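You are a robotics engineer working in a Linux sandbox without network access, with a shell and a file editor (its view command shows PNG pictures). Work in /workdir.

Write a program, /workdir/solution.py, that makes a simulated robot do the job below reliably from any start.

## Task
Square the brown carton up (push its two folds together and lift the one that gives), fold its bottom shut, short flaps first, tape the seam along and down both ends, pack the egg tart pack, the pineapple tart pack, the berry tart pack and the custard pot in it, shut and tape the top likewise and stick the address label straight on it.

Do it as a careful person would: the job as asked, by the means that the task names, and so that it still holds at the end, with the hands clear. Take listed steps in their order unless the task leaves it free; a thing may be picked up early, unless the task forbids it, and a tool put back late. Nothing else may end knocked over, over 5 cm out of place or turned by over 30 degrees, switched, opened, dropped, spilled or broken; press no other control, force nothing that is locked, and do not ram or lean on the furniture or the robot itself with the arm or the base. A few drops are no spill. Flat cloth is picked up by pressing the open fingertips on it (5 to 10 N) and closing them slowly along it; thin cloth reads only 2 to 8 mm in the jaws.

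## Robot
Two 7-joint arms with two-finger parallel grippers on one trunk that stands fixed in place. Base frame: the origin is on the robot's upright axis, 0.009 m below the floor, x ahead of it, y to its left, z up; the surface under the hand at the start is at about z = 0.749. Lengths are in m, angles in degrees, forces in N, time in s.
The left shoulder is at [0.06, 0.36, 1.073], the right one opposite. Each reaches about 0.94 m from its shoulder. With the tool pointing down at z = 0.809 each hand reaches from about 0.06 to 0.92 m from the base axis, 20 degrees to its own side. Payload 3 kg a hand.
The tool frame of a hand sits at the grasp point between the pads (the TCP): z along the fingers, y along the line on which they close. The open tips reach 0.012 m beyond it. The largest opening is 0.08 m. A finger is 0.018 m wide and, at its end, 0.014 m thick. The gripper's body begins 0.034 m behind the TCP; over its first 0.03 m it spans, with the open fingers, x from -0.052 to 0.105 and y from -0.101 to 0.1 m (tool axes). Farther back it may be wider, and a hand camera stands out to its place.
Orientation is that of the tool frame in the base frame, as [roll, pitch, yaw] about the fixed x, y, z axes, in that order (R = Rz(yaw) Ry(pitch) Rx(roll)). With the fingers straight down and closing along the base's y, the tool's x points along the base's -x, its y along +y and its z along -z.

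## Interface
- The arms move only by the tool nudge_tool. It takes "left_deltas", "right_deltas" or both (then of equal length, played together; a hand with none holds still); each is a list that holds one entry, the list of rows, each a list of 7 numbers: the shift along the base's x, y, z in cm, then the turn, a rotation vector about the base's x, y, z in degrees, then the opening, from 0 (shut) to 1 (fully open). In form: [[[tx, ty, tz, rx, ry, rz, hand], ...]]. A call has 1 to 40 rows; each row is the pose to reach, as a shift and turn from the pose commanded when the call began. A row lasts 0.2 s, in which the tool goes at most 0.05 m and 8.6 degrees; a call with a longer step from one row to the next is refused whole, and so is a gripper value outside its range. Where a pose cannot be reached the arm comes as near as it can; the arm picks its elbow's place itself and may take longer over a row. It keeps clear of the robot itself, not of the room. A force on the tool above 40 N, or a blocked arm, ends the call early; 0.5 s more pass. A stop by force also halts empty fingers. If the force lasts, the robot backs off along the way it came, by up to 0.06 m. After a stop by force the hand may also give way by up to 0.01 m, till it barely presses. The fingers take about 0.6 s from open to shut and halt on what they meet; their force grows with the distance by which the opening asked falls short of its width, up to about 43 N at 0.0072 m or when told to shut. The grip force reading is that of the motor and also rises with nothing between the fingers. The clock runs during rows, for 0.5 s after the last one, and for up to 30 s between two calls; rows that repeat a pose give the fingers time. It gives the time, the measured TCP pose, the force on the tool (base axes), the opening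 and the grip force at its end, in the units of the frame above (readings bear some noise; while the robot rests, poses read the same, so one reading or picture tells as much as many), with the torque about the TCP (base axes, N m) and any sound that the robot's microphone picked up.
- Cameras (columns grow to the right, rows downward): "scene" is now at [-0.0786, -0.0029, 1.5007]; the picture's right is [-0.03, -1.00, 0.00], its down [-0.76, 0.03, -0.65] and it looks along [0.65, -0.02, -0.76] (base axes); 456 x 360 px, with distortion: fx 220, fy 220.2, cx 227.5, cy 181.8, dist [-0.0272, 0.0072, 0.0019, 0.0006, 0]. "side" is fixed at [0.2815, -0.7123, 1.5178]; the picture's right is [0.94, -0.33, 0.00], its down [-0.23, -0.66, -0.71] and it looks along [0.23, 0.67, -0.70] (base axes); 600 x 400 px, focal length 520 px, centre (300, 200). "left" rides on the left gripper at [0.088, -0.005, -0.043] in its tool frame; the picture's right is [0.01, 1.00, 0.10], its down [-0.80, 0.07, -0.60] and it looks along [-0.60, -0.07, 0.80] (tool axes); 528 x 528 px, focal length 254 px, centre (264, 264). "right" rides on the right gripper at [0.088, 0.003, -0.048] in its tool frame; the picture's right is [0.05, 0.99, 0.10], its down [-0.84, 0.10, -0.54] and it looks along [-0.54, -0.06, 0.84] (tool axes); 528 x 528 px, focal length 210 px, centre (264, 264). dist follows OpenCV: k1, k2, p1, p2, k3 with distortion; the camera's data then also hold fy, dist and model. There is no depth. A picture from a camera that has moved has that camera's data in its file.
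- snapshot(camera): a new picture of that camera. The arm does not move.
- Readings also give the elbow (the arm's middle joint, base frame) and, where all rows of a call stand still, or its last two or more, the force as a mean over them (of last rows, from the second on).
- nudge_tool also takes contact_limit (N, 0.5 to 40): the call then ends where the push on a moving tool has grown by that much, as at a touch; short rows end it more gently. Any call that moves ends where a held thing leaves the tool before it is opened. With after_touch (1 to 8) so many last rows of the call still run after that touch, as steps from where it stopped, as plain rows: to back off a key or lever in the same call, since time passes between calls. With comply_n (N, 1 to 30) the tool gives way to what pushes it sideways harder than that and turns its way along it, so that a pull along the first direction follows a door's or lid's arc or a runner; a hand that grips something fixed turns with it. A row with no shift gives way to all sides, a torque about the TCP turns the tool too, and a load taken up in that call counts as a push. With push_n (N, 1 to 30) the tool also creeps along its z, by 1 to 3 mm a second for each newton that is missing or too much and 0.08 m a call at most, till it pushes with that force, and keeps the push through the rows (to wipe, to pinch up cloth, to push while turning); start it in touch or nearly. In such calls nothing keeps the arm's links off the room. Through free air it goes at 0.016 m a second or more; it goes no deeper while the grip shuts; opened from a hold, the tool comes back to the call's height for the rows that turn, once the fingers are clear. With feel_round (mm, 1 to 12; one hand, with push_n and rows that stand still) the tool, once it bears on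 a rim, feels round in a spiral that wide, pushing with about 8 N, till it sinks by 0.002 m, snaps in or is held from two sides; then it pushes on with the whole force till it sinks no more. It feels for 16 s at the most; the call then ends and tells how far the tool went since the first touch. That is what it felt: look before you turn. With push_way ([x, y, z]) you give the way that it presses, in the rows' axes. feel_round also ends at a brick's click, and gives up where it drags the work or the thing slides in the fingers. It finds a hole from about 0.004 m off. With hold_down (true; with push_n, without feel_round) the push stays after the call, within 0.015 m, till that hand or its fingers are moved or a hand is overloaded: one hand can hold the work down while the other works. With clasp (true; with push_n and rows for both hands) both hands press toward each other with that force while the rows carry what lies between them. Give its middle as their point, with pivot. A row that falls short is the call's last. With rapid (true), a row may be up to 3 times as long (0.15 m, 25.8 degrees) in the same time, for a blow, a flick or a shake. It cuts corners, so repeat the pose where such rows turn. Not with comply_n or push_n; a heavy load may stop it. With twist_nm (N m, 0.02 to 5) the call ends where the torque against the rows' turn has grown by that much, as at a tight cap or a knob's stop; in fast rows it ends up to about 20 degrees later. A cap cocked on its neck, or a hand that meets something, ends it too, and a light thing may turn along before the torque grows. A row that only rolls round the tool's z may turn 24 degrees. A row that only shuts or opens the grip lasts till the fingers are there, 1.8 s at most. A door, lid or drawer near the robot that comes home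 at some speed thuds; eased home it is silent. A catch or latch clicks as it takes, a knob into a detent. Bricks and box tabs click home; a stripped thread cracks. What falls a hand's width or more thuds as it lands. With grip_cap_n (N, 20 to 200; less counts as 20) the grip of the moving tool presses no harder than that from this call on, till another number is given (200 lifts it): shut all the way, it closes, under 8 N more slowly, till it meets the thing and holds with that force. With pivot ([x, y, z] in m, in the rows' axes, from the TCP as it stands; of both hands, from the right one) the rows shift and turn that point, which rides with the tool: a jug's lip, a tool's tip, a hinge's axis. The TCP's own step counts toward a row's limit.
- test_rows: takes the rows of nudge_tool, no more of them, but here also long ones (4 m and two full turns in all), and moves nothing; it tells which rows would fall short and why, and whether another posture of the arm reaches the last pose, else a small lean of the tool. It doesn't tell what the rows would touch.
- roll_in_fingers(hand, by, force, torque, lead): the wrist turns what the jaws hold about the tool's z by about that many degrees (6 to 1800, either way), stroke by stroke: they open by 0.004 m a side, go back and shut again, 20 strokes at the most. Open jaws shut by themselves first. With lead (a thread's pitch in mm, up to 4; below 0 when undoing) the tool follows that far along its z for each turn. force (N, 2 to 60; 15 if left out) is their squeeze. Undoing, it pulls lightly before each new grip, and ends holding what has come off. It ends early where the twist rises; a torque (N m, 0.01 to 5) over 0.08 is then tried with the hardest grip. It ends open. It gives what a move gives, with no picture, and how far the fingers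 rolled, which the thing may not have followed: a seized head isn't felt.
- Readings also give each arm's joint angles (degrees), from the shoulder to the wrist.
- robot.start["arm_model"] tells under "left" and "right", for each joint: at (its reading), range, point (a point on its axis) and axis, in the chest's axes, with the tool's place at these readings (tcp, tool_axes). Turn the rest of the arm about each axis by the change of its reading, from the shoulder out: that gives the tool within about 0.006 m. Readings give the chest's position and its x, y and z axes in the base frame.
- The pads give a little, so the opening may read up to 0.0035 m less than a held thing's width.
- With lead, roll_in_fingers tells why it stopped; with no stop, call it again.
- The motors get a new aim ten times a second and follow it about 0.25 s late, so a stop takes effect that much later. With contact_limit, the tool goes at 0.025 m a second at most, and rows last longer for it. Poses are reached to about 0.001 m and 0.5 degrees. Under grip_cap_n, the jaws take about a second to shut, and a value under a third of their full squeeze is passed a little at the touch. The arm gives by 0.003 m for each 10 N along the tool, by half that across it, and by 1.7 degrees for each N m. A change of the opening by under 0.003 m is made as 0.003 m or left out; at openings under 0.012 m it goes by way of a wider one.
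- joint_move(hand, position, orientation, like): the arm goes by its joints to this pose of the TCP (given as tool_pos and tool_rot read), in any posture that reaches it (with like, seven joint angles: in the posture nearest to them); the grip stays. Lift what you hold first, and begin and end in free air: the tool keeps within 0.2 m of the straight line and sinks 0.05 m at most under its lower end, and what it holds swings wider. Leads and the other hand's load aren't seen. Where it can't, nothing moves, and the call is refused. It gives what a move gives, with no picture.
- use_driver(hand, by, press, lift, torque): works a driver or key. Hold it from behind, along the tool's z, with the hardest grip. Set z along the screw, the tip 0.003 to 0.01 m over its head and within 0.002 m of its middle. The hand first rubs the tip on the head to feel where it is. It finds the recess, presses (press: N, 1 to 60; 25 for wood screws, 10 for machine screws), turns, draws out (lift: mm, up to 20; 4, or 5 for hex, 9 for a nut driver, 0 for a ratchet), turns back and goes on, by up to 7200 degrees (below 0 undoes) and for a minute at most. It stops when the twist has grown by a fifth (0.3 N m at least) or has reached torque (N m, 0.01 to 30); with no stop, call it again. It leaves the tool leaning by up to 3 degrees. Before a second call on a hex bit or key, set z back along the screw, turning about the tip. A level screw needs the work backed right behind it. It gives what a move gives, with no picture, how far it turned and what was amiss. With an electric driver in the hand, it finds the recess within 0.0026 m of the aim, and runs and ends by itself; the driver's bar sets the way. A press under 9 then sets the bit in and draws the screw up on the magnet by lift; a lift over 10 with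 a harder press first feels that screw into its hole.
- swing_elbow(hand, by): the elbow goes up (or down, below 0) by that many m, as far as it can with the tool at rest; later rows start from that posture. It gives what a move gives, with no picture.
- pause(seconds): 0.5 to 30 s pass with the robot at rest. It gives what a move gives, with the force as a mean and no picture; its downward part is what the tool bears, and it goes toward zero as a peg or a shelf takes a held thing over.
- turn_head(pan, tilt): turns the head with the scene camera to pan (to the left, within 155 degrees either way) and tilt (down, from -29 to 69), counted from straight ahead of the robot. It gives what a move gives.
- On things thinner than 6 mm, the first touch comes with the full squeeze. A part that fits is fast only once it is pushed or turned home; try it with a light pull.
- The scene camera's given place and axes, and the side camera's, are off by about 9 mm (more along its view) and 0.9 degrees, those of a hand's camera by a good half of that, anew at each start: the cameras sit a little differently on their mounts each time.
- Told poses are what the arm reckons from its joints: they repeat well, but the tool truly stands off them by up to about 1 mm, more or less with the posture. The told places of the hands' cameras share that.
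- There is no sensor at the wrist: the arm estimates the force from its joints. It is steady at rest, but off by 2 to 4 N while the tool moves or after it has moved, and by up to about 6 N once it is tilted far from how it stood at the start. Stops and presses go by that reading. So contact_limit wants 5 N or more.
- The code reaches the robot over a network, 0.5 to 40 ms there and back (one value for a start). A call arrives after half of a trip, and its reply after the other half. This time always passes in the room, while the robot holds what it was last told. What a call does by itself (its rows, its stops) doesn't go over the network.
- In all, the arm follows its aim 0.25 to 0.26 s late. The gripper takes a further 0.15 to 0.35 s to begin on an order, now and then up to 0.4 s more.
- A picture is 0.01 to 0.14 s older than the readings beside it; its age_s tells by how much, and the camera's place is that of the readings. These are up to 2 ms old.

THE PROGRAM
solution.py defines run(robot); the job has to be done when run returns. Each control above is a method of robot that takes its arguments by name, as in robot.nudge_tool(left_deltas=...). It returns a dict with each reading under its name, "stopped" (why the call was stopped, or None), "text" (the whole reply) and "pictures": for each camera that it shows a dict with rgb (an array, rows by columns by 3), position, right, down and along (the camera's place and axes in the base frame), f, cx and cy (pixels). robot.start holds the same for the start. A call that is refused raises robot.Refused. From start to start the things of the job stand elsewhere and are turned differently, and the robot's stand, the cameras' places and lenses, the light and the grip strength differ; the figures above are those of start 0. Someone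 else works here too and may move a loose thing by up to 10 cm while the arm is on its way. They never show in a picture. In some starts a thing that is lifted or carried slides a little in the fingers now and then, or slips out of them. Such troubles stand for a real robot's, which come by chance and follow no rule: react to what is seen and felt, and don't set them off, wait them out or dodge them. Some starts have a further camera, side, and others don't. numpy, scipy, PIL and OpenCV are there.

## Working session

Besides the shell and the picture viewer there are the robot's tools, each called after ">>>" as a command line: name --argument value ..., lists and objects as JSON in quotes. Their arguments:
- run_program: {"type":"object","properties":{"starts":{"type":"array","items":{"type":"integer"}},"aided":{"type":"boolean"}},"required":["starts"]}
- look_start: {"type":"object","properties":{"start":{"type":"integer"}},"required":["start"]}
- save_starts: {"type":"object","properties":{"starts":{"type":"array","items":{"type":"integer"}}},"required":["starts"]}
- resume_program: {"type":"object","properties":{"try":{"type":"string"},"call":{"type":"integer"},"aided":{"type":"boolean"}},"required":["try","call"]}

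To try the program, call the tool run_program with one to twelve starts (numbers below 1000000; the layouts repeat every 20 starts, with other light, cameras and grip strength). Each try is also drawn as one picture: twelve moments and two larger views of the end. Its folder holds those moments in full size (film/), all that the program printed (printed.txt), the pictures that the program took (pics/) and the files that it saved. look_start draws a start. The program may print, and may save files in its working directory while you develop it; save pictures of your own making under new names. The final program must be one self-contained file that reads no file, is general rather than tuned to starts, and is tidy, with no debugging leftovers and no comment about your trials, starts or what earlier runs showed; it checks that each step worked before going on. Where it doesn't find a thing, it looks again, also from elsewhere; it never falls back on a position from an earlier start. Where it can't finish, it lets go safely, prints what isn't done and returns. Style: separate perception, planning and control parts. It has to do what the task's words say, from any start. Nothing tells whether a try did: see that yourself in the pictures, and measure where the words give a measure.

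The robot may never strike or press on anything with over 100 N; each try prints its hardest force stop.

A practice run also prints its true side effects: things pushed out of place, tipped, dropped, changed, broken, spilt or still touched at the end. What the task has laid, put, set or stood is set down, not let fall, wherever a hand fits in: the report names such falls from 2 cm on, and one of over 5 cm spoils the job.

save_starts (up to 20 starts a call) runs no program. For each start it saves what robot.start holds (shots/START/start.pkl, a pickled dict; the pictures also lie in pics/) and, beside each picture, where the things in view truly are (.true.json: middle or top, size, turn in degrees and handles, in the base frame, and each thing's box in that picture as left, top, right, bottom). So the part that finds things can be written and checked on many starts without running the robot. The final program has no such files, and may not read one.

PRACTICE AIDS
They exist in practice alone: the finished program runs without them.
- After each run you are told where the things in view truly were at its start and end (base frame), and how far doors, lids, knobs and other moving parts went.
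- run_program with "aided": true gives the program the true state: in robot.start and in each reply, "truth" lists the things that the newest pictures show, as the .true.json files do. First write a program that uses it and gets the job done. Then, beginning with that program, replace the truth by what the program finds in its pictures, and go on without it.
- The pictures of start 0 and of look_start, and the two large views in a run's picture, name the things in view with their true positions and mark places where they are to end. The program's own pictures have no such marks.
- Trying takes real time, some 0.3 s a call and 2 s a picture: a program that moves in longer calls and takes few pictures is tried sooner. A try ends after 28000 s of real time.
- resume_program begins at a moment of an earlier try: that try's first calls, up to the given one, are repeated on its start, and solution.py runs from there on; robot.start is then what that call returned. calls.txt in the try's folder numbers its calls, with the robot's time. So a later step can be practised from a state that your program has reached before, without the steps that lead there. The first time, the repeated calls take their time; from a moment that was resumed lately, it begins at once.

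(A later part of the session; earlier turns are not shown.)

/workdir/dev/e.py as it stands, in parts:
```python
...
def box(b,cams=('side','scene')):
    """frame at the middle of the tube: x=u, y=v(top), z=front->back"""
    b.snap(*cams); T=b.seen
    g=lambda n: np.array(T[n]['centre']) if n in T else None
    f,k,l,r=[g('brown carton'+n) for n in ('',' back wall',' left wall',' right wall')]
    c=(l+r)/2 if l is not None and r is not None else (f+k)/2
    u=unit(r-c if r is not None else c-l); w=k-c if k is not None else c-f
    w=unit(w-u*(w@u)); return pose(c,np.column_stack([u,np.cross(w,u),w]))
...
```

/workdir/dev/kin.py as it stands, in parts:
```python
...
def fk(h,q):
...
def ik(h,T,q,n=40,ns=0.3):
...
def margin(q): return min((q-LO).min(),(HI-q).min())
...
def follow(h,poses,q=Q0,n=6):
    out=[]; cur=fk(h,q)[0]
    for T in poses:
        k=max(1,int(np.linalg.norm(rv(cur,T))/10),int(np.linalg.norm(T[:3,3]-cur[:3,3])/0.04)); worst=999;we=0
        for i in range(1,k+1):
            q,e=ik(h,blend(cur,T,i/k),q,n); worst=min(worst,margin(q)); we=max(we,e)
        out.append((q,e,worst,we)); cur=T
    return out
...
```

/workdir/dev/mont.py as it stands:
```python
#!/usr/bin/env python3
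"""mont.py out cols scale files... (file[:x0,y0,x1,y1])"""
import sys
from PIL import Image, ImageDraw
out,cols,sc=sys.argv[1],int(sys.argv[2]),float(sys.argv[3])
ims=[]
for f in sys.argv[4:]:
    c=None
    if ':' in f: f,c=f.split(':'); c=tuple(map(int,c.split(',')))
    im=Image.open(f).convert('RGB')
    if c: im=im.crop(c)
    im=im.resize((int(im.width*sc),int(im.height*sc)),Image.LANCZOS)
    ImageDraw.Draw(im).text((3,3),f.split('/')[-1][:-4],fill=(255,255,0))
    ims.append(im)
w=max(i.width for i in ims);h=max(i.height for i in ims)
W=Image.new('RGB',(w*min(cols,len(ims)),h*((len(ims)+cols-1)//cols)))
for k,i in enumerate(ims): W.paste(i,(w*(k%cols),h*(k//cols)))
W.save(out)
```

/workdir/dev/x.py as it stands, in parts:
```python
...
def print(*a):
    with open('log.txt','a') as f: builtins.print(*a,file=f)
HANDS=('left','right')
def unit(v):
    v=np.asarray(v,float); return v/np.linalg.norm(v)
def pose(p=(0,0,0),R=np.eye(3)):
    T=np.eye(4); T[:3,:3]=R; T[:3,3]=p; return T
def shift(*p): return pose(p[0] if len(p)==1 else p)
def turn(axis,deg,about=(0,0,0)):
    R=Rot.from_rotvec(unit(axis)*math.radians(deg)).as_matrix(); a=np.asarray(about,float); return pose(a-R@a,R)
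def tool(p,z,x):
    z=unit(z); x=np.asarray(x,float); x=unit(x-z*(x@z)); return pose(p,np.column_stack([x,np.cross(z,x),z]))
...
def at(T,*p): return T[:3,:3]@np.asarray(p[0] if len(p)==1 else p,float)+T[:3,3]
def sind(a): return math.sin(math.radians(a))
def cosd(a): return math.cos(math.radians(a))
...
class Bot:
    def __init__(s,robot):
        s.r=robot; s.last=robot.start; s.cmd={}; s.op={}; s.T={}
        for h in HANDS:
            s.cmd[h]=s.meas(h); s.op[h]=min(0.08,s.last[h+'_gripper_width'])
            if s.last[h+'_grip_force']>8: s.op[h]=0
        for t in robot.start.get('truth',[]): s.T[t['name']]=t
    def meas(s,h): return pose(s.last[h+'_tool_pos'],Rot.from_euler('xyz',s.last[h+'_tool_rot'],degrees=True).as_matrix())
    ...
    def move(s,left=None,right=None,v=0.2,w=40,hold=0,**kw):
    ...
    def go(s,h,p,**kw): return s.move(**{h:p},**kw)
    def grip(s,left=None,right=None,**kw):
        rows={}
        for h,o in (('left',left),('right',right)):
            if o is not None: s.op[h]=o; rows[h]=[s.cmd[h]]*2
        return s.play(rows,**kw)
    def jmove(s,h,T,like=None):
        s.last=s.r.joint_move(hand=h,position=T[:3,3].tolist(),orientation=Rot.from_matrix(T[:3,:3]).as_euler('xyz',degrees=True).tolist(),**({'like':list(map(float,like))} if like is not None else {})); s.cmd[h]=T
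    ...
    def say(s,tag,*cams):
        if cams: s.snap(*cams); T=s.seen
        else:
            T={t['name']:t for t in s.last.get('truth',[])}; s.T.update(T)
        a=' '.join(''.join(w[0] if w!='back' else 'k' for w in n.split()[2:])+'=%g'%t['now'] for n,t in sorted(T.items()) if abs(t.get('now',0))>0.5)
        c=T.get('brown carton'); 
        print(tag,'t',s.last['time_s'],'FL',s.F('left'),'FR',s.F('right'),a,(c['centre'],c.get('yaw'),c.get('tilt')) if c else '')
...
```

View /workdir/v/a.png

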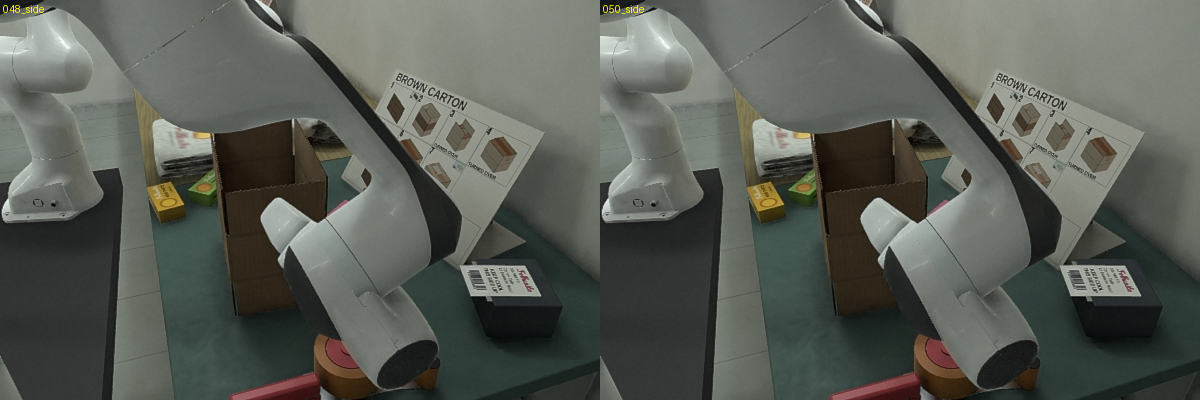

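```bash
cd /workdir
cat >> dev/kin.py <<'E'
def balls(h,q):
    F,P,A=fk(h,q); m=-1 if h=='left' else 1
    z5=m*A[4]; y5=A[5]; z7=F[:3,2]; y4=A[3]; w=P[4]
    B=[(P[0],.11),(P[0]+m*A[2]*.12,.065),(P[0]+m*A[2]*.22,.062),(P[3]+.045*y4,.062),(P[3]-.045*y4,.062),(w-.30*z5,.06),(w-.23*z5,.06),(w-.18*z5-.04*y5,.055),(w-.12*z5-.08*y5,.036),(w-.07*z5-.09*y5,.036),
       (w-.072*y5,.058),(w-.02*y5,.055),(w,.05),(P[6]-.035*z7,.05),(P[6]+.015*z7,.05),(P[6]+.065*z7,.048),(at(F,0,.065,-.125),.028)]
    B+=[(at(F,0,y,z),.028) for y in (-.075,-.025,.025,.075) for z in (-.09,-.06)]+[(at(F,.088,0,-.055),.022)]
    return np.array([b[0] for b in B]),np.array([b[1] for b in B])
def gap(ql,qr):
    a,ra=balls('left',ql); b,rb=balls('right',qr)
    return (np.linalg.norm(a[:,None]-b[None],axis=2)-ra[:,None]-rb[None]).min()
E
cat > solution.py <<'E'
import sys; sys.path.insert(0,'/workdir/dev')
from e import *
import kin
def run(robot):
    b=Bot(robot); zt=0.7422
    B=box(b); c=B[:3,3]; u=B[:3,0]; w=B[:3,2]; top=c+0.0515*Z
    def G(): print('   gap %.3f'%kin.gap(b.last['left_joint angles'],b.last['right_joint angles']),b.last['left_joint angles'],b.last['right_joint angles'])
    def LP(lat,h,lean,du=0.015):   # tip centre
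        return [tool(top+s*w*lat-s*u*du+h*Z,-Z*cosd(lean)-s*w*sind(lean),s*w)@shift(0,0,-0.012) for s in (1,-1)]
    b.op={'left':0.08,'right':0.08}
    b.move(tool(c-0.25*u+0.22*Z,-Z,w),tool(c+0.25*u+0.22*Z,-Z,-w-u)); G()
    b.move(*LP(0.09,0.14,22,0.12)); b.move(*LP(0.05,0.10,22)); G()
    b.move(*LP(0.05,0.066,22),v=0.05); b.say('in','scene')
    out=lambda t,r=0.066: LP(0.08+r*sind(t)-0.01*cosd(t),r*cosd(t)+0.004*sind(t),np.interp(t,[0,45],[22,10]))
    for T in (45,85):
        W=[out(t) for t in np.linspace(0,T,6)]; b.move([p[0] for p in W],[p[1] for p in W],v=0.08); b.say('out',); robot.pause(seconds=5)
        W=W[::-1]; b.move([p[0] for p in W],[p[1] for p in W],v=0.08); b.say('rel','side')
    b.move(*LP(0.05,0.13,22)); b.move(*LP(0.09,0.16,10,0.2)); b.say('free','side')
    B=box(b); c=B[:3,3]; u=B[:3,0]; w=B[:3,2]; top=c+0.0515*Z
    def SP(d,h,lean): return [tool(top+s*u*d+h*Z,-Z*cosd(lean)-s*u*sind(lean),-s*u)@shift(0,0,-0.012) for s in (-1,1)]
    b.op={'left':0.04,'right':0.04}
    b.move(*SP(0.2,0.14,30)); b.move(*SP(0.15,0.05,60)); G()
    def sh(t):
        r=np.interp(t,[0,90],[0.055,0.035]); return SP(0.1217-r*sind(t)+0.007*cosd(t),-0.004+r*cosd(t)+0.007*sind(t),np.interp(t,[0,60,120],[60,50,35]))
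    for t in (0,20,40,60,80,100,115,130):
        b.move(*sh(t),v=0.06); b.say(t)
    robot.pause(seconds=8)
    b.move(*SP(0.13,0.05,35),v=0.08); b.move(*SP(0.2,0.16,20)); b.say('free','side','scene')
E
```

```text
(no output)
```

>>> resume_program --try "020_start4" --call 35 --aided true

```text
start 4: the program ran to its end; ended at 103 s after 35 calls; force stops 3, the hardest at 51 N; side effects: none; picture: runs/021_start4/film.png
truly, at the start (base frame, m): brown carton middle [0.45, 0.073, 0.744], turned -92.0 degrees; egg tart pack middle [0.281, 0.254, 0.759], turned 102.0 degrees; brown carton inside top [0.405, 0.074, 0.825], turned -92.0 degrees; pineapple tart pack middle [0.394, 0.292, 0.759], turned 51.0 degrees; berry tart pack middle [0.653, 0.063, 0.759], turned -141.0 degrees; custard pot middle [0.586, 0.25, 0.77], turned -138.0 degrees; address label middle [0.822, -0.248, 0.817], turned -107.0 degrees; brown carton back wall middle [0.445, -0.087, 0.753], turned to 178.0 degrees (shut 90.0, open 0.0); brown carton back top flap middle [0.536, -0.09, 0.753], turned to 0.0 degrees (shut 90.0, open 0.0); brown carton right wall middle [0.443, -0.127, 0.746], turned to 2.0 degrees (shut 90.0, open 0.0); brown carton back bottom flap middle [0.353, -0.084, 0.753], turned to 0.0 degrees (shut 90.0, open 0.0); brown carton right bottom flap middle [0.356, -0.124, 0.746], turned to -0.0 degrees (shut 90.0, open 0.0); brown carton front top flap middle [0.541, 0.07, 0.744], turned to 0.0 degrees (shut 90.0, open 0.0); brown carton left top flap middle [0.539, 0.11, 0.75], turned to 0.0 degrees (shut 90.0, open 0.0); brown carton left wall middle [0.451, 0.113, 0.75], turned to 2.0 degrees (shut 90.0, open 0.0); folded white t-shirt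 middle [0.446, 0.533, 0.791], turned -87.0 degrees
truly, at the end (base frame, m): brown carton middle [0.39, -0.016, 0.873], turned -92.0 degrees; egg tart pack middle [0.281, 0.254, 0.759], turned 102.0 degrees; brown carton inside top [0.471, -0.019, 0.918], turned -92.0 degrees; pineapple tart pack middle [0.394, 0.292, 0.759], turned 51.0 degrees; berry tart pack middle [0.653, 0.063, 0.759], turned -141.0 degrees; address label middle [0.822, -0.248, 0.817], turned -107.0 degrees; brown carton right bottom flap middle [0.468, -0.109, 0.944], turned to 53.6 degrees (shut 90.0, open 0.0); brown carton left bottom flap middle [0.475, 0.067, 0.941], turned to 58.5 degrees (shut 90.0, open 0.0); brown carton left wall middle [0.476, 0.102, 0.873], turned to 89.5 degrees (shut 90.0, open 0.0); brown carton right wall middle [0.467, -0.141, 0.873], turned to 89.5 degrees (shut 90.0, open 0.0); brown carton front bottom flap middle [0.39, -0.016, 0.965], turned to 0.9 degrees (shut 90.0, open 0.0); brown carton back bottom flap middle [0.554, -0.023, 0.965], turned to -0.3 degrees (shut 90.0, open 0.0); brown carton back wall middle [0.553, -0.023, 0.873], turned to 90.5 degrees (shut 90.0, open 0.0); brown carton left top flap middle [0.476, 0.102, 0.786], turned to -0.0 degrees (shut 90.0, open 0.0); brown carton right top flap middle [0.467, -0.141, 0.786], turned to 0.0 degrees (shut 90.0, open 0.0); red tape gun middle [0.499, -0.312, 0.771], turned 2.0 degrees
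truly, parts that move: brown carton back wall turns from 90 (shut) to 0 (open) degrees: 178 at the start, 89.6 to 178 on the way, 90.5 at the end; brown carton back top flap turns from 90 (shut) to 0 (open) degrees: 0 at the start, 0 to 1.6 on the way, 0.1 at the end; brown carton right wall turns from 90 (shut) to 0 (open) degrees: 2 at the start, 2 to 90.4 on the way, 89.5 at the end; brown carton back bottom flap turns from 90 (shut) to 0 (open) degrees: 0 at the start, -0.3 to 0 on the way, -0.3 at the end; brown carton right bottom flap turns from 90 (shut) to 0 (open) degrees: -0 at the start, -0 to 88.3 on the way, 53.6 at the end; brown carton front top flap turns from 90 (shut) to 0 (open) degrees: 0 at the start, 0 to 1 on the way, 0.9 at the end; brown carton left top flap turns from 90 (shut) to 0 (open) degrees: 0 at the start, 0 to 0 on the way, -0 at the end; brown carton left wall turns from 90 (shut) to 0 (open) degrees: 2 at the start, 2 to 90.4 on the way, 89.5 at the end
```

```bash
cd /workdir && d=$(dev/last); cat $d/log.txt | cut -c1-200;  python3 dev/mont.py v/a.png 3 1 $(ls $d/pics/*side.png | tail -1) $(ls $d/pics/*scene.png | tail -3 | sed 2d); tail -3 $d/calls.txt
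```

```text
   ! {'left hand out of reach, approached as far as the arm can': 'row 9 (row 9: joint 7 at its end (1 is at the shoulder); short by 0.006 m and 4.0 degrees)'}
   ! off left [ 0.0144 -0.025  -0.0555] 43.001548113154016 [-71.9, -53.0, 67.4, 142.3, 84.1, 93.0, 118.7]
   ! off right [ 0.0152  0.0213 -0.0493] 45.238766041541595 [37.0, -9.8, -33.6, 133.2, 27.0, 74.8, 68.0]
   gap 0.309 [-71.9, -53.0, 67.4, 142.3, 84.1, 93.0, 118.7] [37.0, -9.8, -33.6, 133.2, 27.0, 74.8, 68.0]
   ! {'left hand out of reach, approached as far as the arm can': 'row 1 (row 1: joint 7 at its end (1 is at the shoulder); short by 0.01 m and 4.0 degrees)'}
   ! off left [-0.0737  0.1076 -0.0384] 52.89742405811151 [-76.7, -62.8, 68.4, 141.7, 88.6, 102.4, 118.9]
   ! off right [ 0.0968 -0.1041 -0.0303] 84.30463102651538 [37.9, -12.5, -31.4, 135.1, 22.8, 72.1, 66.4]
   ! {'left hand out of reach, approached as far as the arm can': 'row 1 (row 1: joint 7 at its end (1 is at the shoulder); short by 0.019 m and 5.0 degrees)'}
   ! off left [-0.0297  0.211   0.0017] 52.97645538275783 [-76.7, -62.8, 68.4, 141.7, 88.6, 102.3, 118.9]
   ! off right [ 0.0468 -0.1878  0.0102] 76.8344841431651 [39.1, -14.5, -28.3, 136.9, 19.4, 68.3, 65.7]
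   gap 0.270 [-76.7, -62.8, 68.4, 141.7, 88.6, 102.3, 118.9] [39.1, -14.5, -28.3, 136.9, 19.4, 68.3, 65.7]
   ! {'left hand out of reach, approached as far as the arm can': 'row 1 (row 1: joint 7 at its end (1 is at the shoulder); short by 0.008 m and 2.0 degrees)'}
   ! off left [-0.0295  0.2101  0.0339] 52.64118098619214 [-79.6, -69.6, 68.6, 141.5, 91.9, 108.6, 118.7]
   ! off right [ 0.0452 -0.1792  0.0418] 73.16267984496443 [42.7, -15.2, -30.0, 137.5, 17.0, 66.4, 65.6]
in t 63.0 FL [-0.7 -1.2  2.3] FR [ 2.2 -1.9  1.2] kw=89.6 lw=90.4 rw=90.4 ([0.388, -0.017, 0.873], -92.0, 90)
   ! {'left hand out of reach, approached as far as the arm can': 'row 1 (row 1: joint 7 at its end (1 is at the shoulder); short by 0.015 m and 4.0 degrees)'}
   ! off left [-0.0966  0.2116  0.0489] 45.90482053800006 [-79.5, -69.5, 68.7, 141.5, 92.0, 108.4, 118.7]
   ! off right [ 0.1072 -0.1686  0.0546] 61.451509858803576 [43.5, -16.0, -27.9, 138.9, 14.9, 63.7, 64.8]
out t 63.8 FL [ 1.1 -0.9  1.9] FR [ 2.  -1.7  0. ] kw=89.6 lw=90.4 rw=90.4 ([0.388, -0.017, 0.873], -92.0, 90)
   ! {'left hand out of reach, approached as far as the arm can': 'row 1 (row 1: joint 7 at its end (1 is at the shoulder); short by 0.015 m and 3.0 degrees)'}
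   ! off left [-0.0491  0.2088  0.0321] 52.28466531354917 [-79.3, -69.8, 68.8, 141.4, 91.9, 108.1, 119.0]
   ! off right [ 0.053  -0.1561  0.0347] 63.86405401397615 [44.2, -16.6, -26.2, 140.3, 13.2, 61.9, 64.0]
rel t 70.2 FL [-0.8 -0.9  1.2] FR [ 3.2 -3.   1.5] kw=89.6 lw=90.4 rw=90.4 ([0.388, -0.017, 0.873], -92.0, 90)
   ! {'left hand out of reach, approached as far as the arm can': 'row 1 (row 1: joint 7 at its end (1 is at the shoulder); short by 0.014 m and 4.0 degrees)'}
   ! off left [-0.1216  0.2114  0.0862] 45.44939666404006 [-79.5, -69.5, 69.1, 141.1, 91.7, 108.3, 118.7]
   ! off right [ 0.122  -0.1477  0.0878] 52.797268727720926 [44.7, -17.1, -24.2, 141.4, 10.9, 59.3, 64.1]
out t 71.0 FL [ 0.2 -1.7 -0.2] FR [ 1.8 -1.4  1.9] kw=89.6 ftf=0.6 lw=90.4 rw=90.4 ([0.388, -0.017, 0.873], -92.0, 90)
   ! {'left hand out of reach, approached as far as the arm can': 'row 1 (row 1: joint 7 at its end (1 is at the shoulder); short by 0.014 m and 3.0 degrees)'}
   ! off left [-0.048   0.2074  0.0296] 51.89923661681887 [-79.2, -68.8, 69.4, 140.9, 91.2, 107.3, 118.8]
   ! off right [ 0.0419 -0.1354  0.0267] 56.448527243535004 [45.4, -17.5, -23.1, 142.8, 9.9, 57.6, 63.6]
rel t 77.3 FL [-1.2 -2.4  2.2] FR [ 2.7 -0.8  0.9] kw=89.6 ftf=0.6 lw=90.4 rw=90.4 ([0.388, -0.017, 0.873], -92.0, 90)
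   ! {'left hand out of reach, approached as far as the arm can': 'row 1 (row 1: joint 7 at its end (1 is at the shoulder); short by 0.026 m and 6.0 degrees)'}
   ! off left [-0.0281  0.2067 -0.0345] 51.81951233664193 [-79.2, -68.8, 69.4, 140.9, 91.2, 107.3, 118.8]
   ! off right [ 0.019  -0.1181 -0.032 ] 49.31523112670593 [46.1, -18.3, -20.2, 143.2, 6.2, 55.3, 63.5]
   ! {'left hand out of reach, approached as far as the arm can': 'row 1 (row 1: joint 7 at its end (1 is at the shoulder); short by 0.017 m and 8.0 degrees)'}
   ! off left [-0.0727  0.0239 -0.0651] 45.13075502817724 [-79.2, -68.7, 69.4, 140.9, 91.1, 107.2, 118.8]
   ! off right [ 0.0541  0.0544 -0.0525] 35.4834530738158 [45.3, -22.4, -19.0, 145.4, 1.3, 56.0, 60.5]
free t 78.8 FL [ 0.2 -1.8  1.1] FR [ 0.8 -2.3  0.7] kw=89.6 ftf=0.6 lw=90.4 rw=90.4 ([0.388, -0.017, 0.873], -92.0, 90)
   gap 0.285 [-81.3, -55.0, 82.8, 145.0, 104.1, 110.9, 43.5] [58.9, -11.9, -51.9, 150.6, 71.1, 53.5, 45.2]
0 t 83.6 FL [-1.2 -1.8  2.5] FR [ 1.1 -1.8  3.3] kw=90.1 lw=89.9 rw=89.9 ([0.388, -0.017, 0.873], -92.0, 90)
20 t 84.5 FL [0.3 1.8 1.9] FR [ 1.6 -6.5  3.9] kw=90.2 ftf=0.6 lbf=16 lw=89.8 rbf=16.3 rw=89.8 ([0.388, -0.017, 0.873], -92.0, 90)
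40 t 85.5 FL [1.7 0.4 6.2] FR [ 0.4 -5.6  8.6] kw=90.2 ftf=1 lbf=32.6 lw=89.9 rbf=33 rw=89.9 ([0.387, -0.017, 0.873], -92.0, 90)
60 t 86.4 FL [ 2.1  0.8 11.5] FR [ 0.2 -6.5 14.7] kw=90.3 lbf=49.9 lw=89.7 rbf=48.3 rw=89.7 ([0.388, -0.016, 0.873], -92.0, 90)
   ! off left [0.0009 0.0078 0.0091] 1.1106064839057757 [-71.4, -62.3, 85.0, 141.9, 106.1, 99.0, 53.2]
   ! off right [ 0.0017 -0.0078  0.009 ] 1.2048091259204934 [64.3, -4.7, -42.9, 147.3, 72.6, 40.5, 53.5]
80 t 87.4 FL [-1.9 16.3 25.3] FR [ -0.4 -22.3  25.5] ktf=0.7 kw=90.3 lbf=57.1 lw=89.7 rbf=57 rw=89.7 ([0.389, -0.016, 0.873], -92.0, 90)
   ! stopped stopped in row 2 (right hand): the force on the tool passed its limit at 51 N (the readings are from after the stop); the commanded pose is now the measured one
100 t 88.2 FL [-1.3  3.4  4.5] FR [ 0.8 -6.   7.7] ktf=0.7 kw=90.3 lbf=53.7 lw=89.7 rbf=57.6 rw=89.7 ([0.39, -0.019, 0.873], -92.0, 90)
   ! stopped stopped in row 3 (right hand): the force on the tool passed its limit at 42 N (the readings are from after the stop); the commanded pose is now the measured one
115 t 89.3 FL [ 0.   1.9 10. ] FR [ 0.2 -6.3  8.4] ktf=1.6 kw=90.3 fbf=0.6 lbf=62.1 lw=89.7 rbf=58.1 rw=89.7 ([0.391, -0.017, 0.873], -92.0, 90)
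   ! stopped stopped in row 4 (right hand): the force on the tool passed its limit at 44 N (the readings are from after the stop); the commanded pose is now the measured one
130 t 90.5 FL [ 0.6 -1.5  6.7] FR [ 0.5 -0.6  7.6] kw=90.3 fbf=0.9 lbf=88.1 lw=89.7 rbf=88.3 rw=89.7 ([0.39, -0.016, 0.873], -92.0, 90)
free t 102.5 FL [-0.9 -0.6  1.9] FR [ 1.1 -2.7  0.8] kw=90.5 fbf=0.9 lbf=58.5 lw=89.5 rbf=53.6 rw=89.5 ([0.39, -0.016, 0.873], -92.0, 90)
68 102.5 s nudge_tool
69 102.5 s snapshot
70 102.5 s snapshot
```

View /workdir/v/a.png

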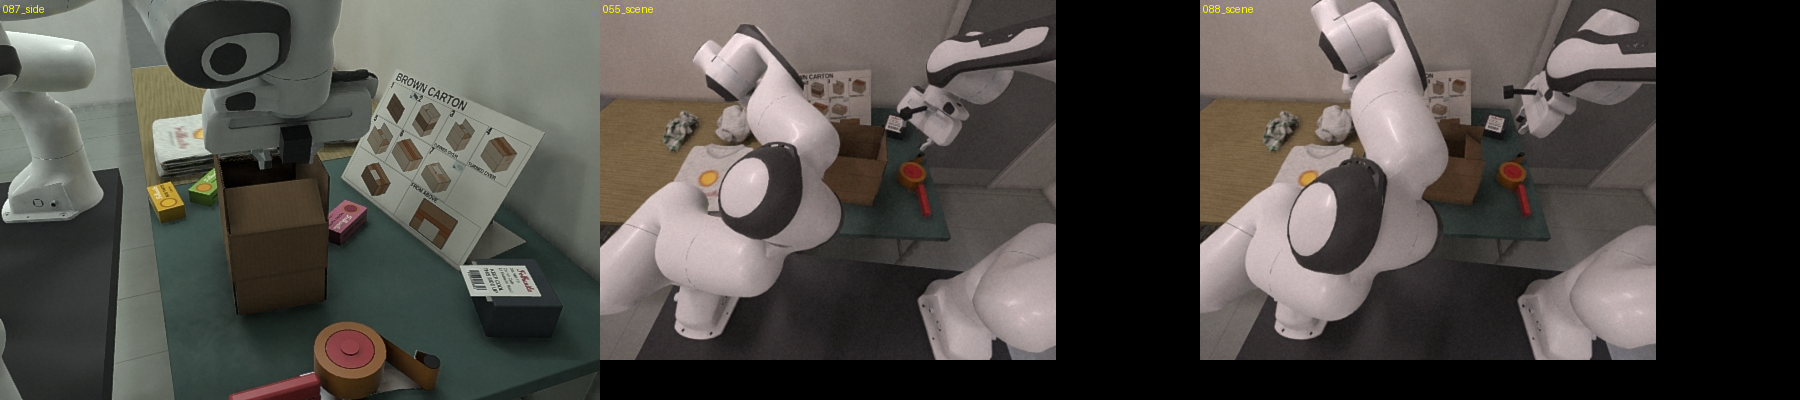

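```bash
cd /workdir
cat >> dev/kin.py <<'E'
def solve(h,T,near=None):
    best=None
    for q in ([near] if near is not None else [])+[[10,10,0,125,j5,60,j7] for j5 in (0,90,-90) for j7 in (-140,-45,50)]:
        q,e=ik(h,T,q,30)
        sc=min(margin(q),35)-e*3000-0.15*abs(q[2])
        if best is None or sc>best[0]+0.5: best=(sc,q,e)
    return best[1],best[2]
E
cat >> dev/e.py <<'E'
import kin
GH=shift(-.048,-.018,0.001)@turn(Y,-28)@tool([0,0,0],-Z,X)
def gunpose(p,f,e):
    x=f*cosd(e)-Z*sind(e); y=f*sind(e)+Z*cosd(e)
    return pose(p,np.column_stack([x,y,np.cross(x,y)]))@shift(-.141,.05,0)
def jgo(b,h,T):
    q,e=kin.solve(h,T); b.jmove(h,T,q); print('jgo',h,np.round(q),'%.3f'%e,np.round(b.last[h+'_joint angles']))
def G(b): print('   gap %.3f'%kin.gap(b.last['left_joint angles'],b.last['right_joint angles']),np.round(b.last['left_joint angles']),np.round(b.last['right_joint angles']))
E
python3 - <<'E'
s=open('/workdir/dev/x.py').read()
s=s.replace("s.cmd[h]=s.meas(h)\n            if s.last['stopped']:","s.cmd[h]=s.meas(h)\n                    if np.linalg.norm(e)>0.02 or ea>10: raise SystemExit\n            if s.last['stopped']:")
open('/workdir/dev/x.py','w').write(s)
E
cd dev && python3 - <<'E'
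from e import *
from kin import *
from builtins import print
for zt in (.742+.183,.742+.103):
 for c in ((.5,0),(.6,0),(.5,-.1),(.6,.1)):
  line=''
  for al in (-90,-70,-50,-30,0):
    u=np.array([cosd(al),sind(al),0]); w=np.cross(Z,u); top=np.array([*c,zt])
    path=[gunpose(top+u*d+Z*h,u,e)@GH for d,h,e in ((.136,-.05,55),(.136,.012,55),(.04,.012,55),(-.136,.012,45),(-.136,-.05,45))]
    q,_=solve('right',path[2]); a=follow('right',path[1::-1],q)[::-1]+[(q,_,margin(q),_)]+follow('right',path[3:],q)
    m=min(r[2] if r[3]<.004 else -1 for r in a)
    qa,ea=solve('left',tool(top-.1*u,-Z*cosd(50)+u*sind(50),u)@shift(0,0,-.012))
    qb,eb=max((solve('left',tool(top+.06*u+.1*w-0.03*Z,-Z*cosd(40)-w*sind(40),s*u)@shift(0,0,-.012)) for s in (1,-1)),key=lambda r:margin(r[0]))
    line+=' | %d: m%2.0f A%2.0f %4.2f B%2.0f %4.2f'%(al,m,margin(qa),min(gap(qa,r[0]) for r in a[:3]),margin(qb),min(gap(qb,r[0]) for r in a))
  print('%.2f'%zt,c,line)
E
```

```text
0.93 (0.5, 0)  | -90: m27 A34 0.02 B32 -0.05 | -70: m21 A25 0.02 B45 -0.06 | -50: m 2 A18 0.02 B58 0.03 | -30: m19 A12 0.03 B69 0.10 | 0: m 6 A28 0.03 B45 0.10
0.93 (0.6, 0)  | -90: m30 A52 0.01 B34 -0.07 | -70: m23 A40 0.02 B32 -0.09 | -50: m 6 A34 0.02 B20 -0.06 | -30: m22 A11 0.03 B52 0.10 | 0: m15 A39 0.03 B65 0.10
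0.93 (0.5, -0.1)  | -90: m23 A41 0.02 B31 -0.10 | -70: m15 A36 0.02 B31 -0.05 | -50: m11 A19 0.03 B49 0.06 | -30: m10 A34 0.03 B63 0.10 | 0: m-1 A43 0.03 B52 0.10
0.93 (0.6, 0.1)  | -90: m-1 A50 0.02 B20 -0.07 | -70: m31 A35 0.02 B32 -0.09 | -50: m23 A29 0.02 B41 -0.06 | -30: m21 A 0 0.03 B56 0.06 | 0: m 4 A29 0.03 B61 0.10
0.84 (0.5, 0)  | -90: m16 A37 0.02 B25 -0.06 | -70: m 9 A29 0.02 B38 -0.04 | -50: m-1 A 8 0.03 B50 0.03 | -30: m 6 A 6 0.03 B60 0.10 | 0: m-1 A31 0.03 B48 0.10
0.84 (0.6, 0)  | -90: m20 A55 0.02 B28 -0.07 | -70: m13 A44 0.02 B26 -0.10 | -50: m 7 A23 0.02 B21 -0.02 | -30: m 9 A 9 0.03 B45 0.10 | 0: m-1 A43 0.03 B62 0.10
0.84 (0.5, -0.1)  | -90: m11 A45 0.02 B26 -0.09 | -70: m-1 A36 0.02 B25 -0.04 | -50: m 1 A 9 0.03 B42 0.06 | -30: m 0 A23 0.03 B55 0.10 | 0: m-1 A46 0.03 B56 0.10
0.84 (0.6, 0.1)  | -90: m-1 A52 0.02 B21 -0.10 | -70: m20 A39 0.02 B25 -0.09 | -50: m19 A33 0.02 B34 -0.04 | -30: m 9 A 5 0.03 B49 0.07 | 0: m-1 A33 0.03 B64 0.10
```

```bash
cd /workdir && cat >> dev/e.py <<'E'
def frame(b):
    B=box(b); c=B[:3,3]; u=unit(B[:3,0]*[1,1,0]); return c+0.0505*Z,u,np.cross(Z,u)
def shorts(b):
    top,u,w=frame(b)
    # d: place of the back of the inner finger's tip
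    def SP(d,h): return [tool(top+s*u*(d+0.054)+h*Z+0.036*w,-Z,-w)@shift(0,0,-0.012) for s in (-1,1)]
    b.op={'left':0.08,'right':0.08}
    b.move(*SP(0.17,0.12)); G(b); b.move(*SP(0.135,0.10)); b.move(*SP(0.135,0.052),v=0.06); b.say('pre','scene')
    def sh(t):
        r=np.interp(t,[0,90],[0.056,0.04]); return SP(0.1217-r*sind(t)+0.002*cosd(t),-0.004+r*cosd(t)+0.002*sind(t)+max(0,0.013*math.tan(math.radians(t-90))))
    for t in (20,40,60,80,100,115,125,133):
        if not b.move(*sh(t),v=0.05,hold=1): break
        b.say(t)
        if max(np.linalg.norm(b.F(h)) for h in HANDS)>25: break
    b.say('deep','scene'); G(b)
    b.last=b.r.pause(seconds=8); b.say('held')
    b.move(*SP(0.09,0.10),v=0.08); b.move(*SP(0.17,0.14)); b.say('free','side','scene')
def longs(b):
    top,u,w=frame(b)
    def LP(lat,h,du): return [tool(top+s*u*du+h*Z-s*lat*w,-Z*cosd(40)-s*u*sind(40),-s*u)@shift(0.009,0,-0.012) for s in (-1,1)]
    b.op={'left':0,'right':0}
    b.move(*LP(0.11,0.12,0.2)); b.move(*LP(0.11,0.10,0.012)); G(b); b.move(*LP(0.11,0.062,0.012),v=0.06); b.say('pre','scene')
    def lo(t):
        r=np.interp(t,[0,60,90],[0.064,0.06,0.06]); return LP(0.0815-r*sind(t)+0.002*cosd(t)+0.014,r*cosd(t)+0.003*sind(t),np.interp(t,[20,60,90],[0.012,0.05,0.07]))
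    for t in (10,20,40,60,75,85,90):
        if not b.move(*lo(t),v=0.05,hold=1): break
        b.say(t)
        if max(np.linalg.norm(b.F(h)) for h in HANDS)>25: break
    b.last=b.r.pause(seconds=10); b.say('held','scene')
    b.move(*LP(0.05,0.08,0.1),v=0.08); b.move(*LP(0.05,0.14,0.2)); b.say('free','side','scene')
E
cat > solution.py <<'E'
import sys; sys.path.insert(0,'/workdir/dev')
from e import *
def run(robot):
    b=Bot(robot); shorts(b); longs(b)
E
```

```text
(no output)
```

>>> resume_program --try "020_start4" --call 35 --aided true

```text
start 4: the program ran to its end; ended at 108 s after 34 calls; force stops 0; side effects: none; picture: runs/022_start4/film.png
truly, at the start (base frame, m): brown carton middle [0.45, 0.073, 0.744], turned -92.0 degrees; egg tart pack middle [0.281, 0.254, 0.759], turned 102.0 degrees; brown carton inside top [0.405, 0.074, 0.825], turned -92.0 degrees; pineapple tart pack middle [0.394, 0.292, 0.759], turned 51.0 degrees; berry tart pack middle [0.653, 0.063, 0.759], turned -141.0 degrees; custard pot middle [0.586, 0.25, 0.77], turned -138.0 degrees; address label middle [0.822, -0.248, 0.817], turned -107.0 degrees; brown carton back wall middle [0.445, -0.087, 0.753], turned to 178.0 degrees (shut 90.0, open 0.0); brown carton back top flap middle [0.536, -0.09, 0.753], turned to 0.0 degrees (shut 90.0, open 0.0); brown carton right wall middle [0.443, -0.127, 0.746], turned to 2.0 degrees (shut 90.0, open 0.0); brown carton back bottom flap middle [0.353, -0.084, 0.753], turned to 0.0 degrees (shut 90.0, open 0.0); brown carton right bottom flap middle [0.356, -0.124, 0.746], turned to -0.0 degrees (shut 90.0, open 0.0); brown carton front top flap middle [0.541, 0.07, 0.744], turned to 0.0 degrees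 (shut 90.0, open 0.0); brown carton left top flap middle [0.539, 0.11, 0.75], turned to 0.0 degrees (shut 90.0, open 0.0); brown carton left wall middle [0.451, 0.113, 0.75], turned to 2.0 degrees (shut 90.0, open 0.0); folded white t-shirt middle [0.446, 0.533, 0.791], turned -87.0 degrees
truly, at the end (base frame, m): brown carton middle [0.427, -0.104, 0.873], turned -23.0 degrees; egg tart pack middle [0.281, 0.254, 0.759], turned 102.0 degrees; brown carton inside top [0.459, -0.028, 0.918], turned -23.0 degrees; pineapple tart pack middle [0.394, 0.292, 0.759], turned 51.0 degrees; berry tart pack middle [0.653, 0.063, 0.759], turned -141.0 degrees; custard pot middle [0.586, 0.25, 0.77], turned -138.0 degrees; address label middle [0.822, -0.248, 0.817], turned -107.0 degrees; brown carton front bottom flap middle [0.428, -0.103, 0.965], turned to 1.3 degrees (shut 90.0, open 0.0); brown carton back bottom flap middle [0.49, 0.046, 0.965], turned to 1.2 degrees (shut 90.0, open 0.0); brown carton back wall middle [0.491, 0.047, 0.873], turned to 90.3 degrees (shut 90.0, open 0.0); brown carton right bottom flap middle [0.535, -0.06, 0.932], turned to 73.3 degrees (shut 90.0, open 0.0); brown carton left bottom flap middle [0.382, 0.003, 0.931], turned to 74.3 degrees (shut 90.0, open 0.0); brown carton right wall middle [0.571, -0.075, 0.873], turned to 89.7 degrees (shut 90.0, open 0.0); brown carton left wall middle [0.346, 0.019, 0.873], turned to 89.7 degrees (shut 90.0, open 0.0); brown carton front top flap middle [0.427, -0.104, 0.782], turned to -0.1 degrees (shut 90.0, open 0.0); brown carton back top flap middle [0.49, 0.046, 0.782], turned to 1.1 degrees (shut 90.0, open 0.0)
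truly, parts that move: brown carton back wall turns from 90 (shut) to 0 (open) degrees: 178 at the start, 89.6 to 178 on the way, 90.3 at the end; brown carton back top flap turns from 90 (shut) to 0 (open) degrees: 0 at the start, -0.1 to 1.1 on the way, 1.1 at the end; brown carton right wall turns from 90 (shut) to 0 (open) degrees: 2 at the start, 2 to 90.4 on the way, 89.7 at the end; brown carton back bottom flap turns from 90 (shut) to 0 (open) degrees: 0 at the start, 0 to 11.8 on the way, 1.2 at the end; brown carton right bottom flap turns from 90 (shut) to 0 (open) degrees: -0 at the start, -0 to 123.4 on the way, 73.3 at the end; brown carton front top flap turns from 90 (shut) to 0 (open) degrees: 0 at the start, -0.2 to 1.1 on the way, -0.1 at the end; brown carton left top flap turns from 90 (shut) to 0 (open) degrees: 0 at the start, 0 to 0 on the way, -0 at the end; brown carton left wall turns from 90 (shut) to 0 (open) degrees: 2 at the start, 2 to 90.4 on the way, 89.7 at the end
```

```bash
cd /workdir && d=$(dev/last); cat $d/log.txt | sed 's/ kw=[0-9.]*//; s/ rw=[0-9.]*//' | cut -c1-200;  python3 dev/mont.py v/a.png 4 1 $(ls $d/pics/*side.png | tail -1):100,0,556,360 $(ls $d/pics/*scene.png | tail -6 | sed '2d;3d;6d'); tail -3 $d/calls.txt
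```

```text
   gap 0.241 [-96.  22. 119. 132. -22.  61.  33.] [ 44. -17. -28. 138. -10.  58.  25.]
pre t 64.6 FL [ 0.2 -1.5  2.7] FR [ 2.  -2.5  1.5] lw=90.4 ([0.388, -0.017, 0.873], -92.0, 90)
20 t 66.0 FL [0.3 6.2 2.9] FR [ 2.1 -6.1  3.4] lbf=18.8 lw=90.3 rbf=18.7 ([0.388, -0.017, 0.873], -93.0, 90)
40 t 67.1 FL [-0.4  1.9  8.1] FR [ 1.6 -4.9  7.4] ktf=0.7 lbf=39 lw=90.3 rbf=38.4 ([0.388, -0.017, 0.873], -92.0, 90)
60 t 68.3 FL [-0.9 -0.2  7.8] FR [ 3.  -3.9  7.6] lbf=58.6 lw=90.3 rbf=57.9 ([0.388, -0.017, 0.873], -92.0, 90)
80 t 69.4 FL [-3.2 -3.1  8.7] FR [0.8 0.7 7.6] lbf=77.6 lw=90.3 rbf=76.5 ([0.387, -0.017, 0.873], -92.0, 90)
100 t 70.6 FL [-1.6 -4.2  8.9] FR [1.4 1.8 7.1] lbf=94.6 lw=90.2 rbf=92.4 ([0.387, -0.017, 0.873], -92.0, 90)
115 t 71.5 FL [ 0.4 -6.5  6.8] FR [0.4 3.3 5.5] lbf=108 lw=90.2 rbf=105.2 ([0.387, -0.017, 0.873], -92.0, 90)
125 t 72.4 FL [-1.8 -7.3  5.7] FR [1.3 3.1 5.1] lbf=116.4 lw=90.2 rbf=115 ([0.387, -0.017, 0.873], -92.0, 90)
133 t 73.4 FL [-1.  -7.2  5.2] FR [0.3 4.7 4.4] lbf=124.3 lw=90.2 rbf=122.5 ([0.387, -0.017, 0.873], -92.0, 90)
deep t 73.4 FL [-1.  -7.2  5.2] FR [0.3 4.7 4.4] lbf=124.3 lw=90.2 rbf=122.5 ([0.387, -0.017, 0.873], -92.0, 90)
   gap 0.076 [-90. -16. 118. 134.  22.  41.  10.] [ 48.   3. -23. 140.   2.  37.  24.]
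held t 81.9 FL [-1.  -6.8  4.8] FR [0.3 4.2 4. ] lbf=125.2 lw=90.2 rbf=123.4 ([0.387, -0.017, 0.873], -92.0, 90)
free t 85.4 FL [-0.3 -1.6  3. ] FR [ 1.6 -3.   0.8] lbf=74.8 lw=90 rbf=73.7 ([0.387, -0.016, 0.873], -92.0, 90)
   gap 0.068 [-32.  25.  67. 118.  22.  35. 100.] [ 57. -24. -12. 156.  54.  27.  92.]
pre t 91.7 FL [ 0.  -2.5  1.3] FR [ 0.9 -1.7  4.1] ftf=1.1 lbf=74.8 lw=90 rbf=73.7 ([0.387, -0.016, 0.873], -92.0, 90)
10 t 93.0 FL [ 5.5 -1.   0.1] FR [-5.1 -1.9  3.6] kbf=8.8 fbf=9.4 ftf=1 lbf=75 lw=89.8 rbf=73.9 ([0.388, -0.017, 0.873], -91.0, 90)
   ! off left [0.0113 0.0063 0.0038] 0.3225569156746253 [-34.0, 25.2, 68.4, 124.3, 25.0, 28.8, 95.7]
20 t 94.2 FL [27.9  2.5  6.7] FR [-29.2  -5.4  14.4] kbf=9.8 ktf=0.6 fbf=10 lbf=75 lw=89.9 rbf=74.1 ([0.389, -0.018, 0.873], -89.0, 90)
held t 104.7 FL [18.3  5.   7.8] FR [-19.5  -3.7  12.2] kbf=11.8 ktf=0.6 fbf=11.9 lbf=76.8 lw=89.9 rbf=76.9 ([0.389, -0.018, 0.873], -89.0, 90)
   ! off left [-0.0114 -0.0062 -0.0045] 0.6532005443208004 [-69.8, 20.6, 97.2, 137.3, 31.9, 32.9, 87.3]
free t 107.8 FL [-1.3 -2.   0.4] FR [ 2.1 -1.5  1.4] kbf=1.2 ktf=1.1 fbf=1.3 lbf=74.3 lw=89.7 rbf=73.3 ([0.427, -0.104, 0.873], -23.0, 90)
67 107.8 s nudge_tool
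68 107.8 s snapshot
69 107.9 s snapshot
```

View /workdir/v/a.png

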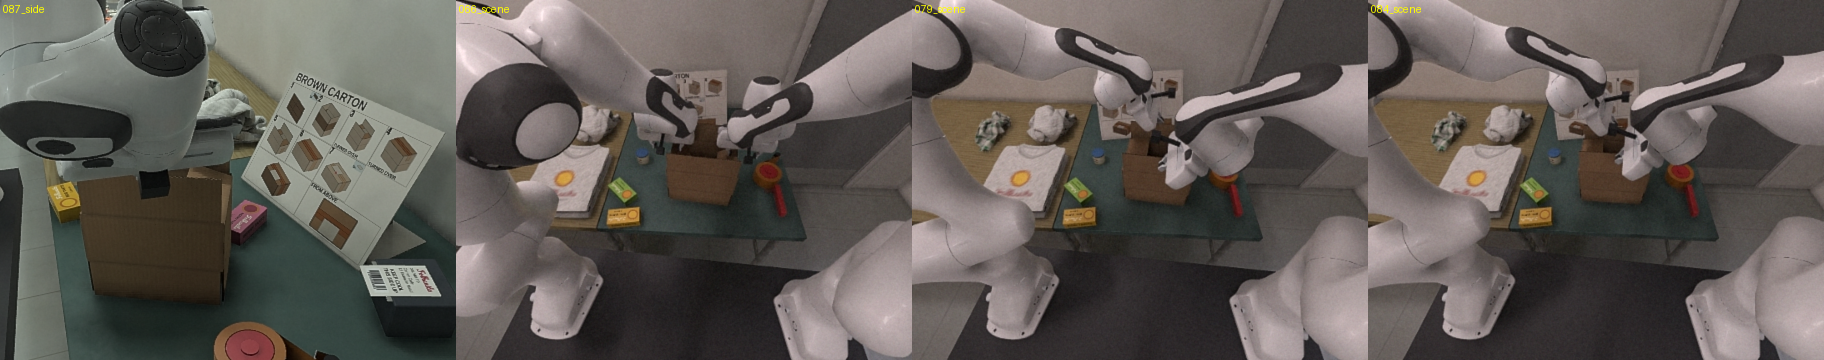

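```bash
cd /workdir
sed -n 44,52p runs/022_start4/calls.txt | tr '\n' ';'
cat > solution.py <<'E'
import sys; sys.path.insert(0,'/workdir/dev')
from e import *
def run(robot):
    b=Bot(robot); top,u,w=frame(b)
    def SP(s,t,r=0.036): return tool(top+s*u*(0.1217-r*sind(t)+0.002*cosd(t)+0.04)+(-0.004+r*cosd(t)+0.002*sind(t))*Z+0.033*w,-Z,-w)@shift(0,0,-0.012)
    for t in (130,140,150,160,168):
        b.move(SP(-1,t),SP(1,min(t,137)),v=0.03,hold=1); b.say(t)
        if np.linalg.norm(b.F('left'))>18: break
    b.last=robot.pause(seconds=20); b.say('held')
    b.move(SP(-1,130),SP(1,130),v=0.03); b.move(SP(-1,80),SP(1,80),v=0.05)
    b.move(*[shift(0.12*Z)@SP(s,80) for s in (-1,1)]); b.move(*[shift(0.14*Z+0.1*s*u)@SP(s,80) for s in (-1,1)]); b.say('free','side','scene')
    top,u,w=frame(b)
    def PF(s,t,back=0):
        hinge=top-s*0.0815*w
        return turn(s*u,-t,hinge)@tool(hinge+s*u*(0.108+back)+0.062*Z,-s*u*cosd(10)-Z*sind(10),Z)
    for h,s in (('right',1),('left',-1)):
        b.op[h]=0.03; b.grip(**{h:0.03})
        jgo(b,h,shift(0.04*Z)@PF(s,0,0.07)); b.go(h,PF(s,0,0.04)); b.go(h,PF(s,0),v=0.05); b.grip(**{h:0}); b.say('pinch',h); print(b.W(h))
        for t in (10,20,30,45,60,72):
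            b.go(h,[PF(s,t-5),PF(s,t)],w=15,hold=1); b.say(t); print(b.W(h),b.last[h+'_ft_torque'])
        b.last=robot.pause(seconds=6); b.say('held','scene')
        b.go(h,[PF(s,t) for t in (65,55,45)],w=20); b.grip(**{h:0.025}); b.go(h,PF(s,45,0.06),v=0.08); b.say('free','side','scene')
E
```

```text
44 68.3 s nudge_tool;45 69.4 s nudge_tool;46 70.6 s nudge_tool;47 71.5 s nudge_tool;48 72.4 s nudge_tool;49 73.4 s nudge_tool;50 73.4 s snapshot;51 81.9 s pause;52 84.1 s nudge_tool;
```

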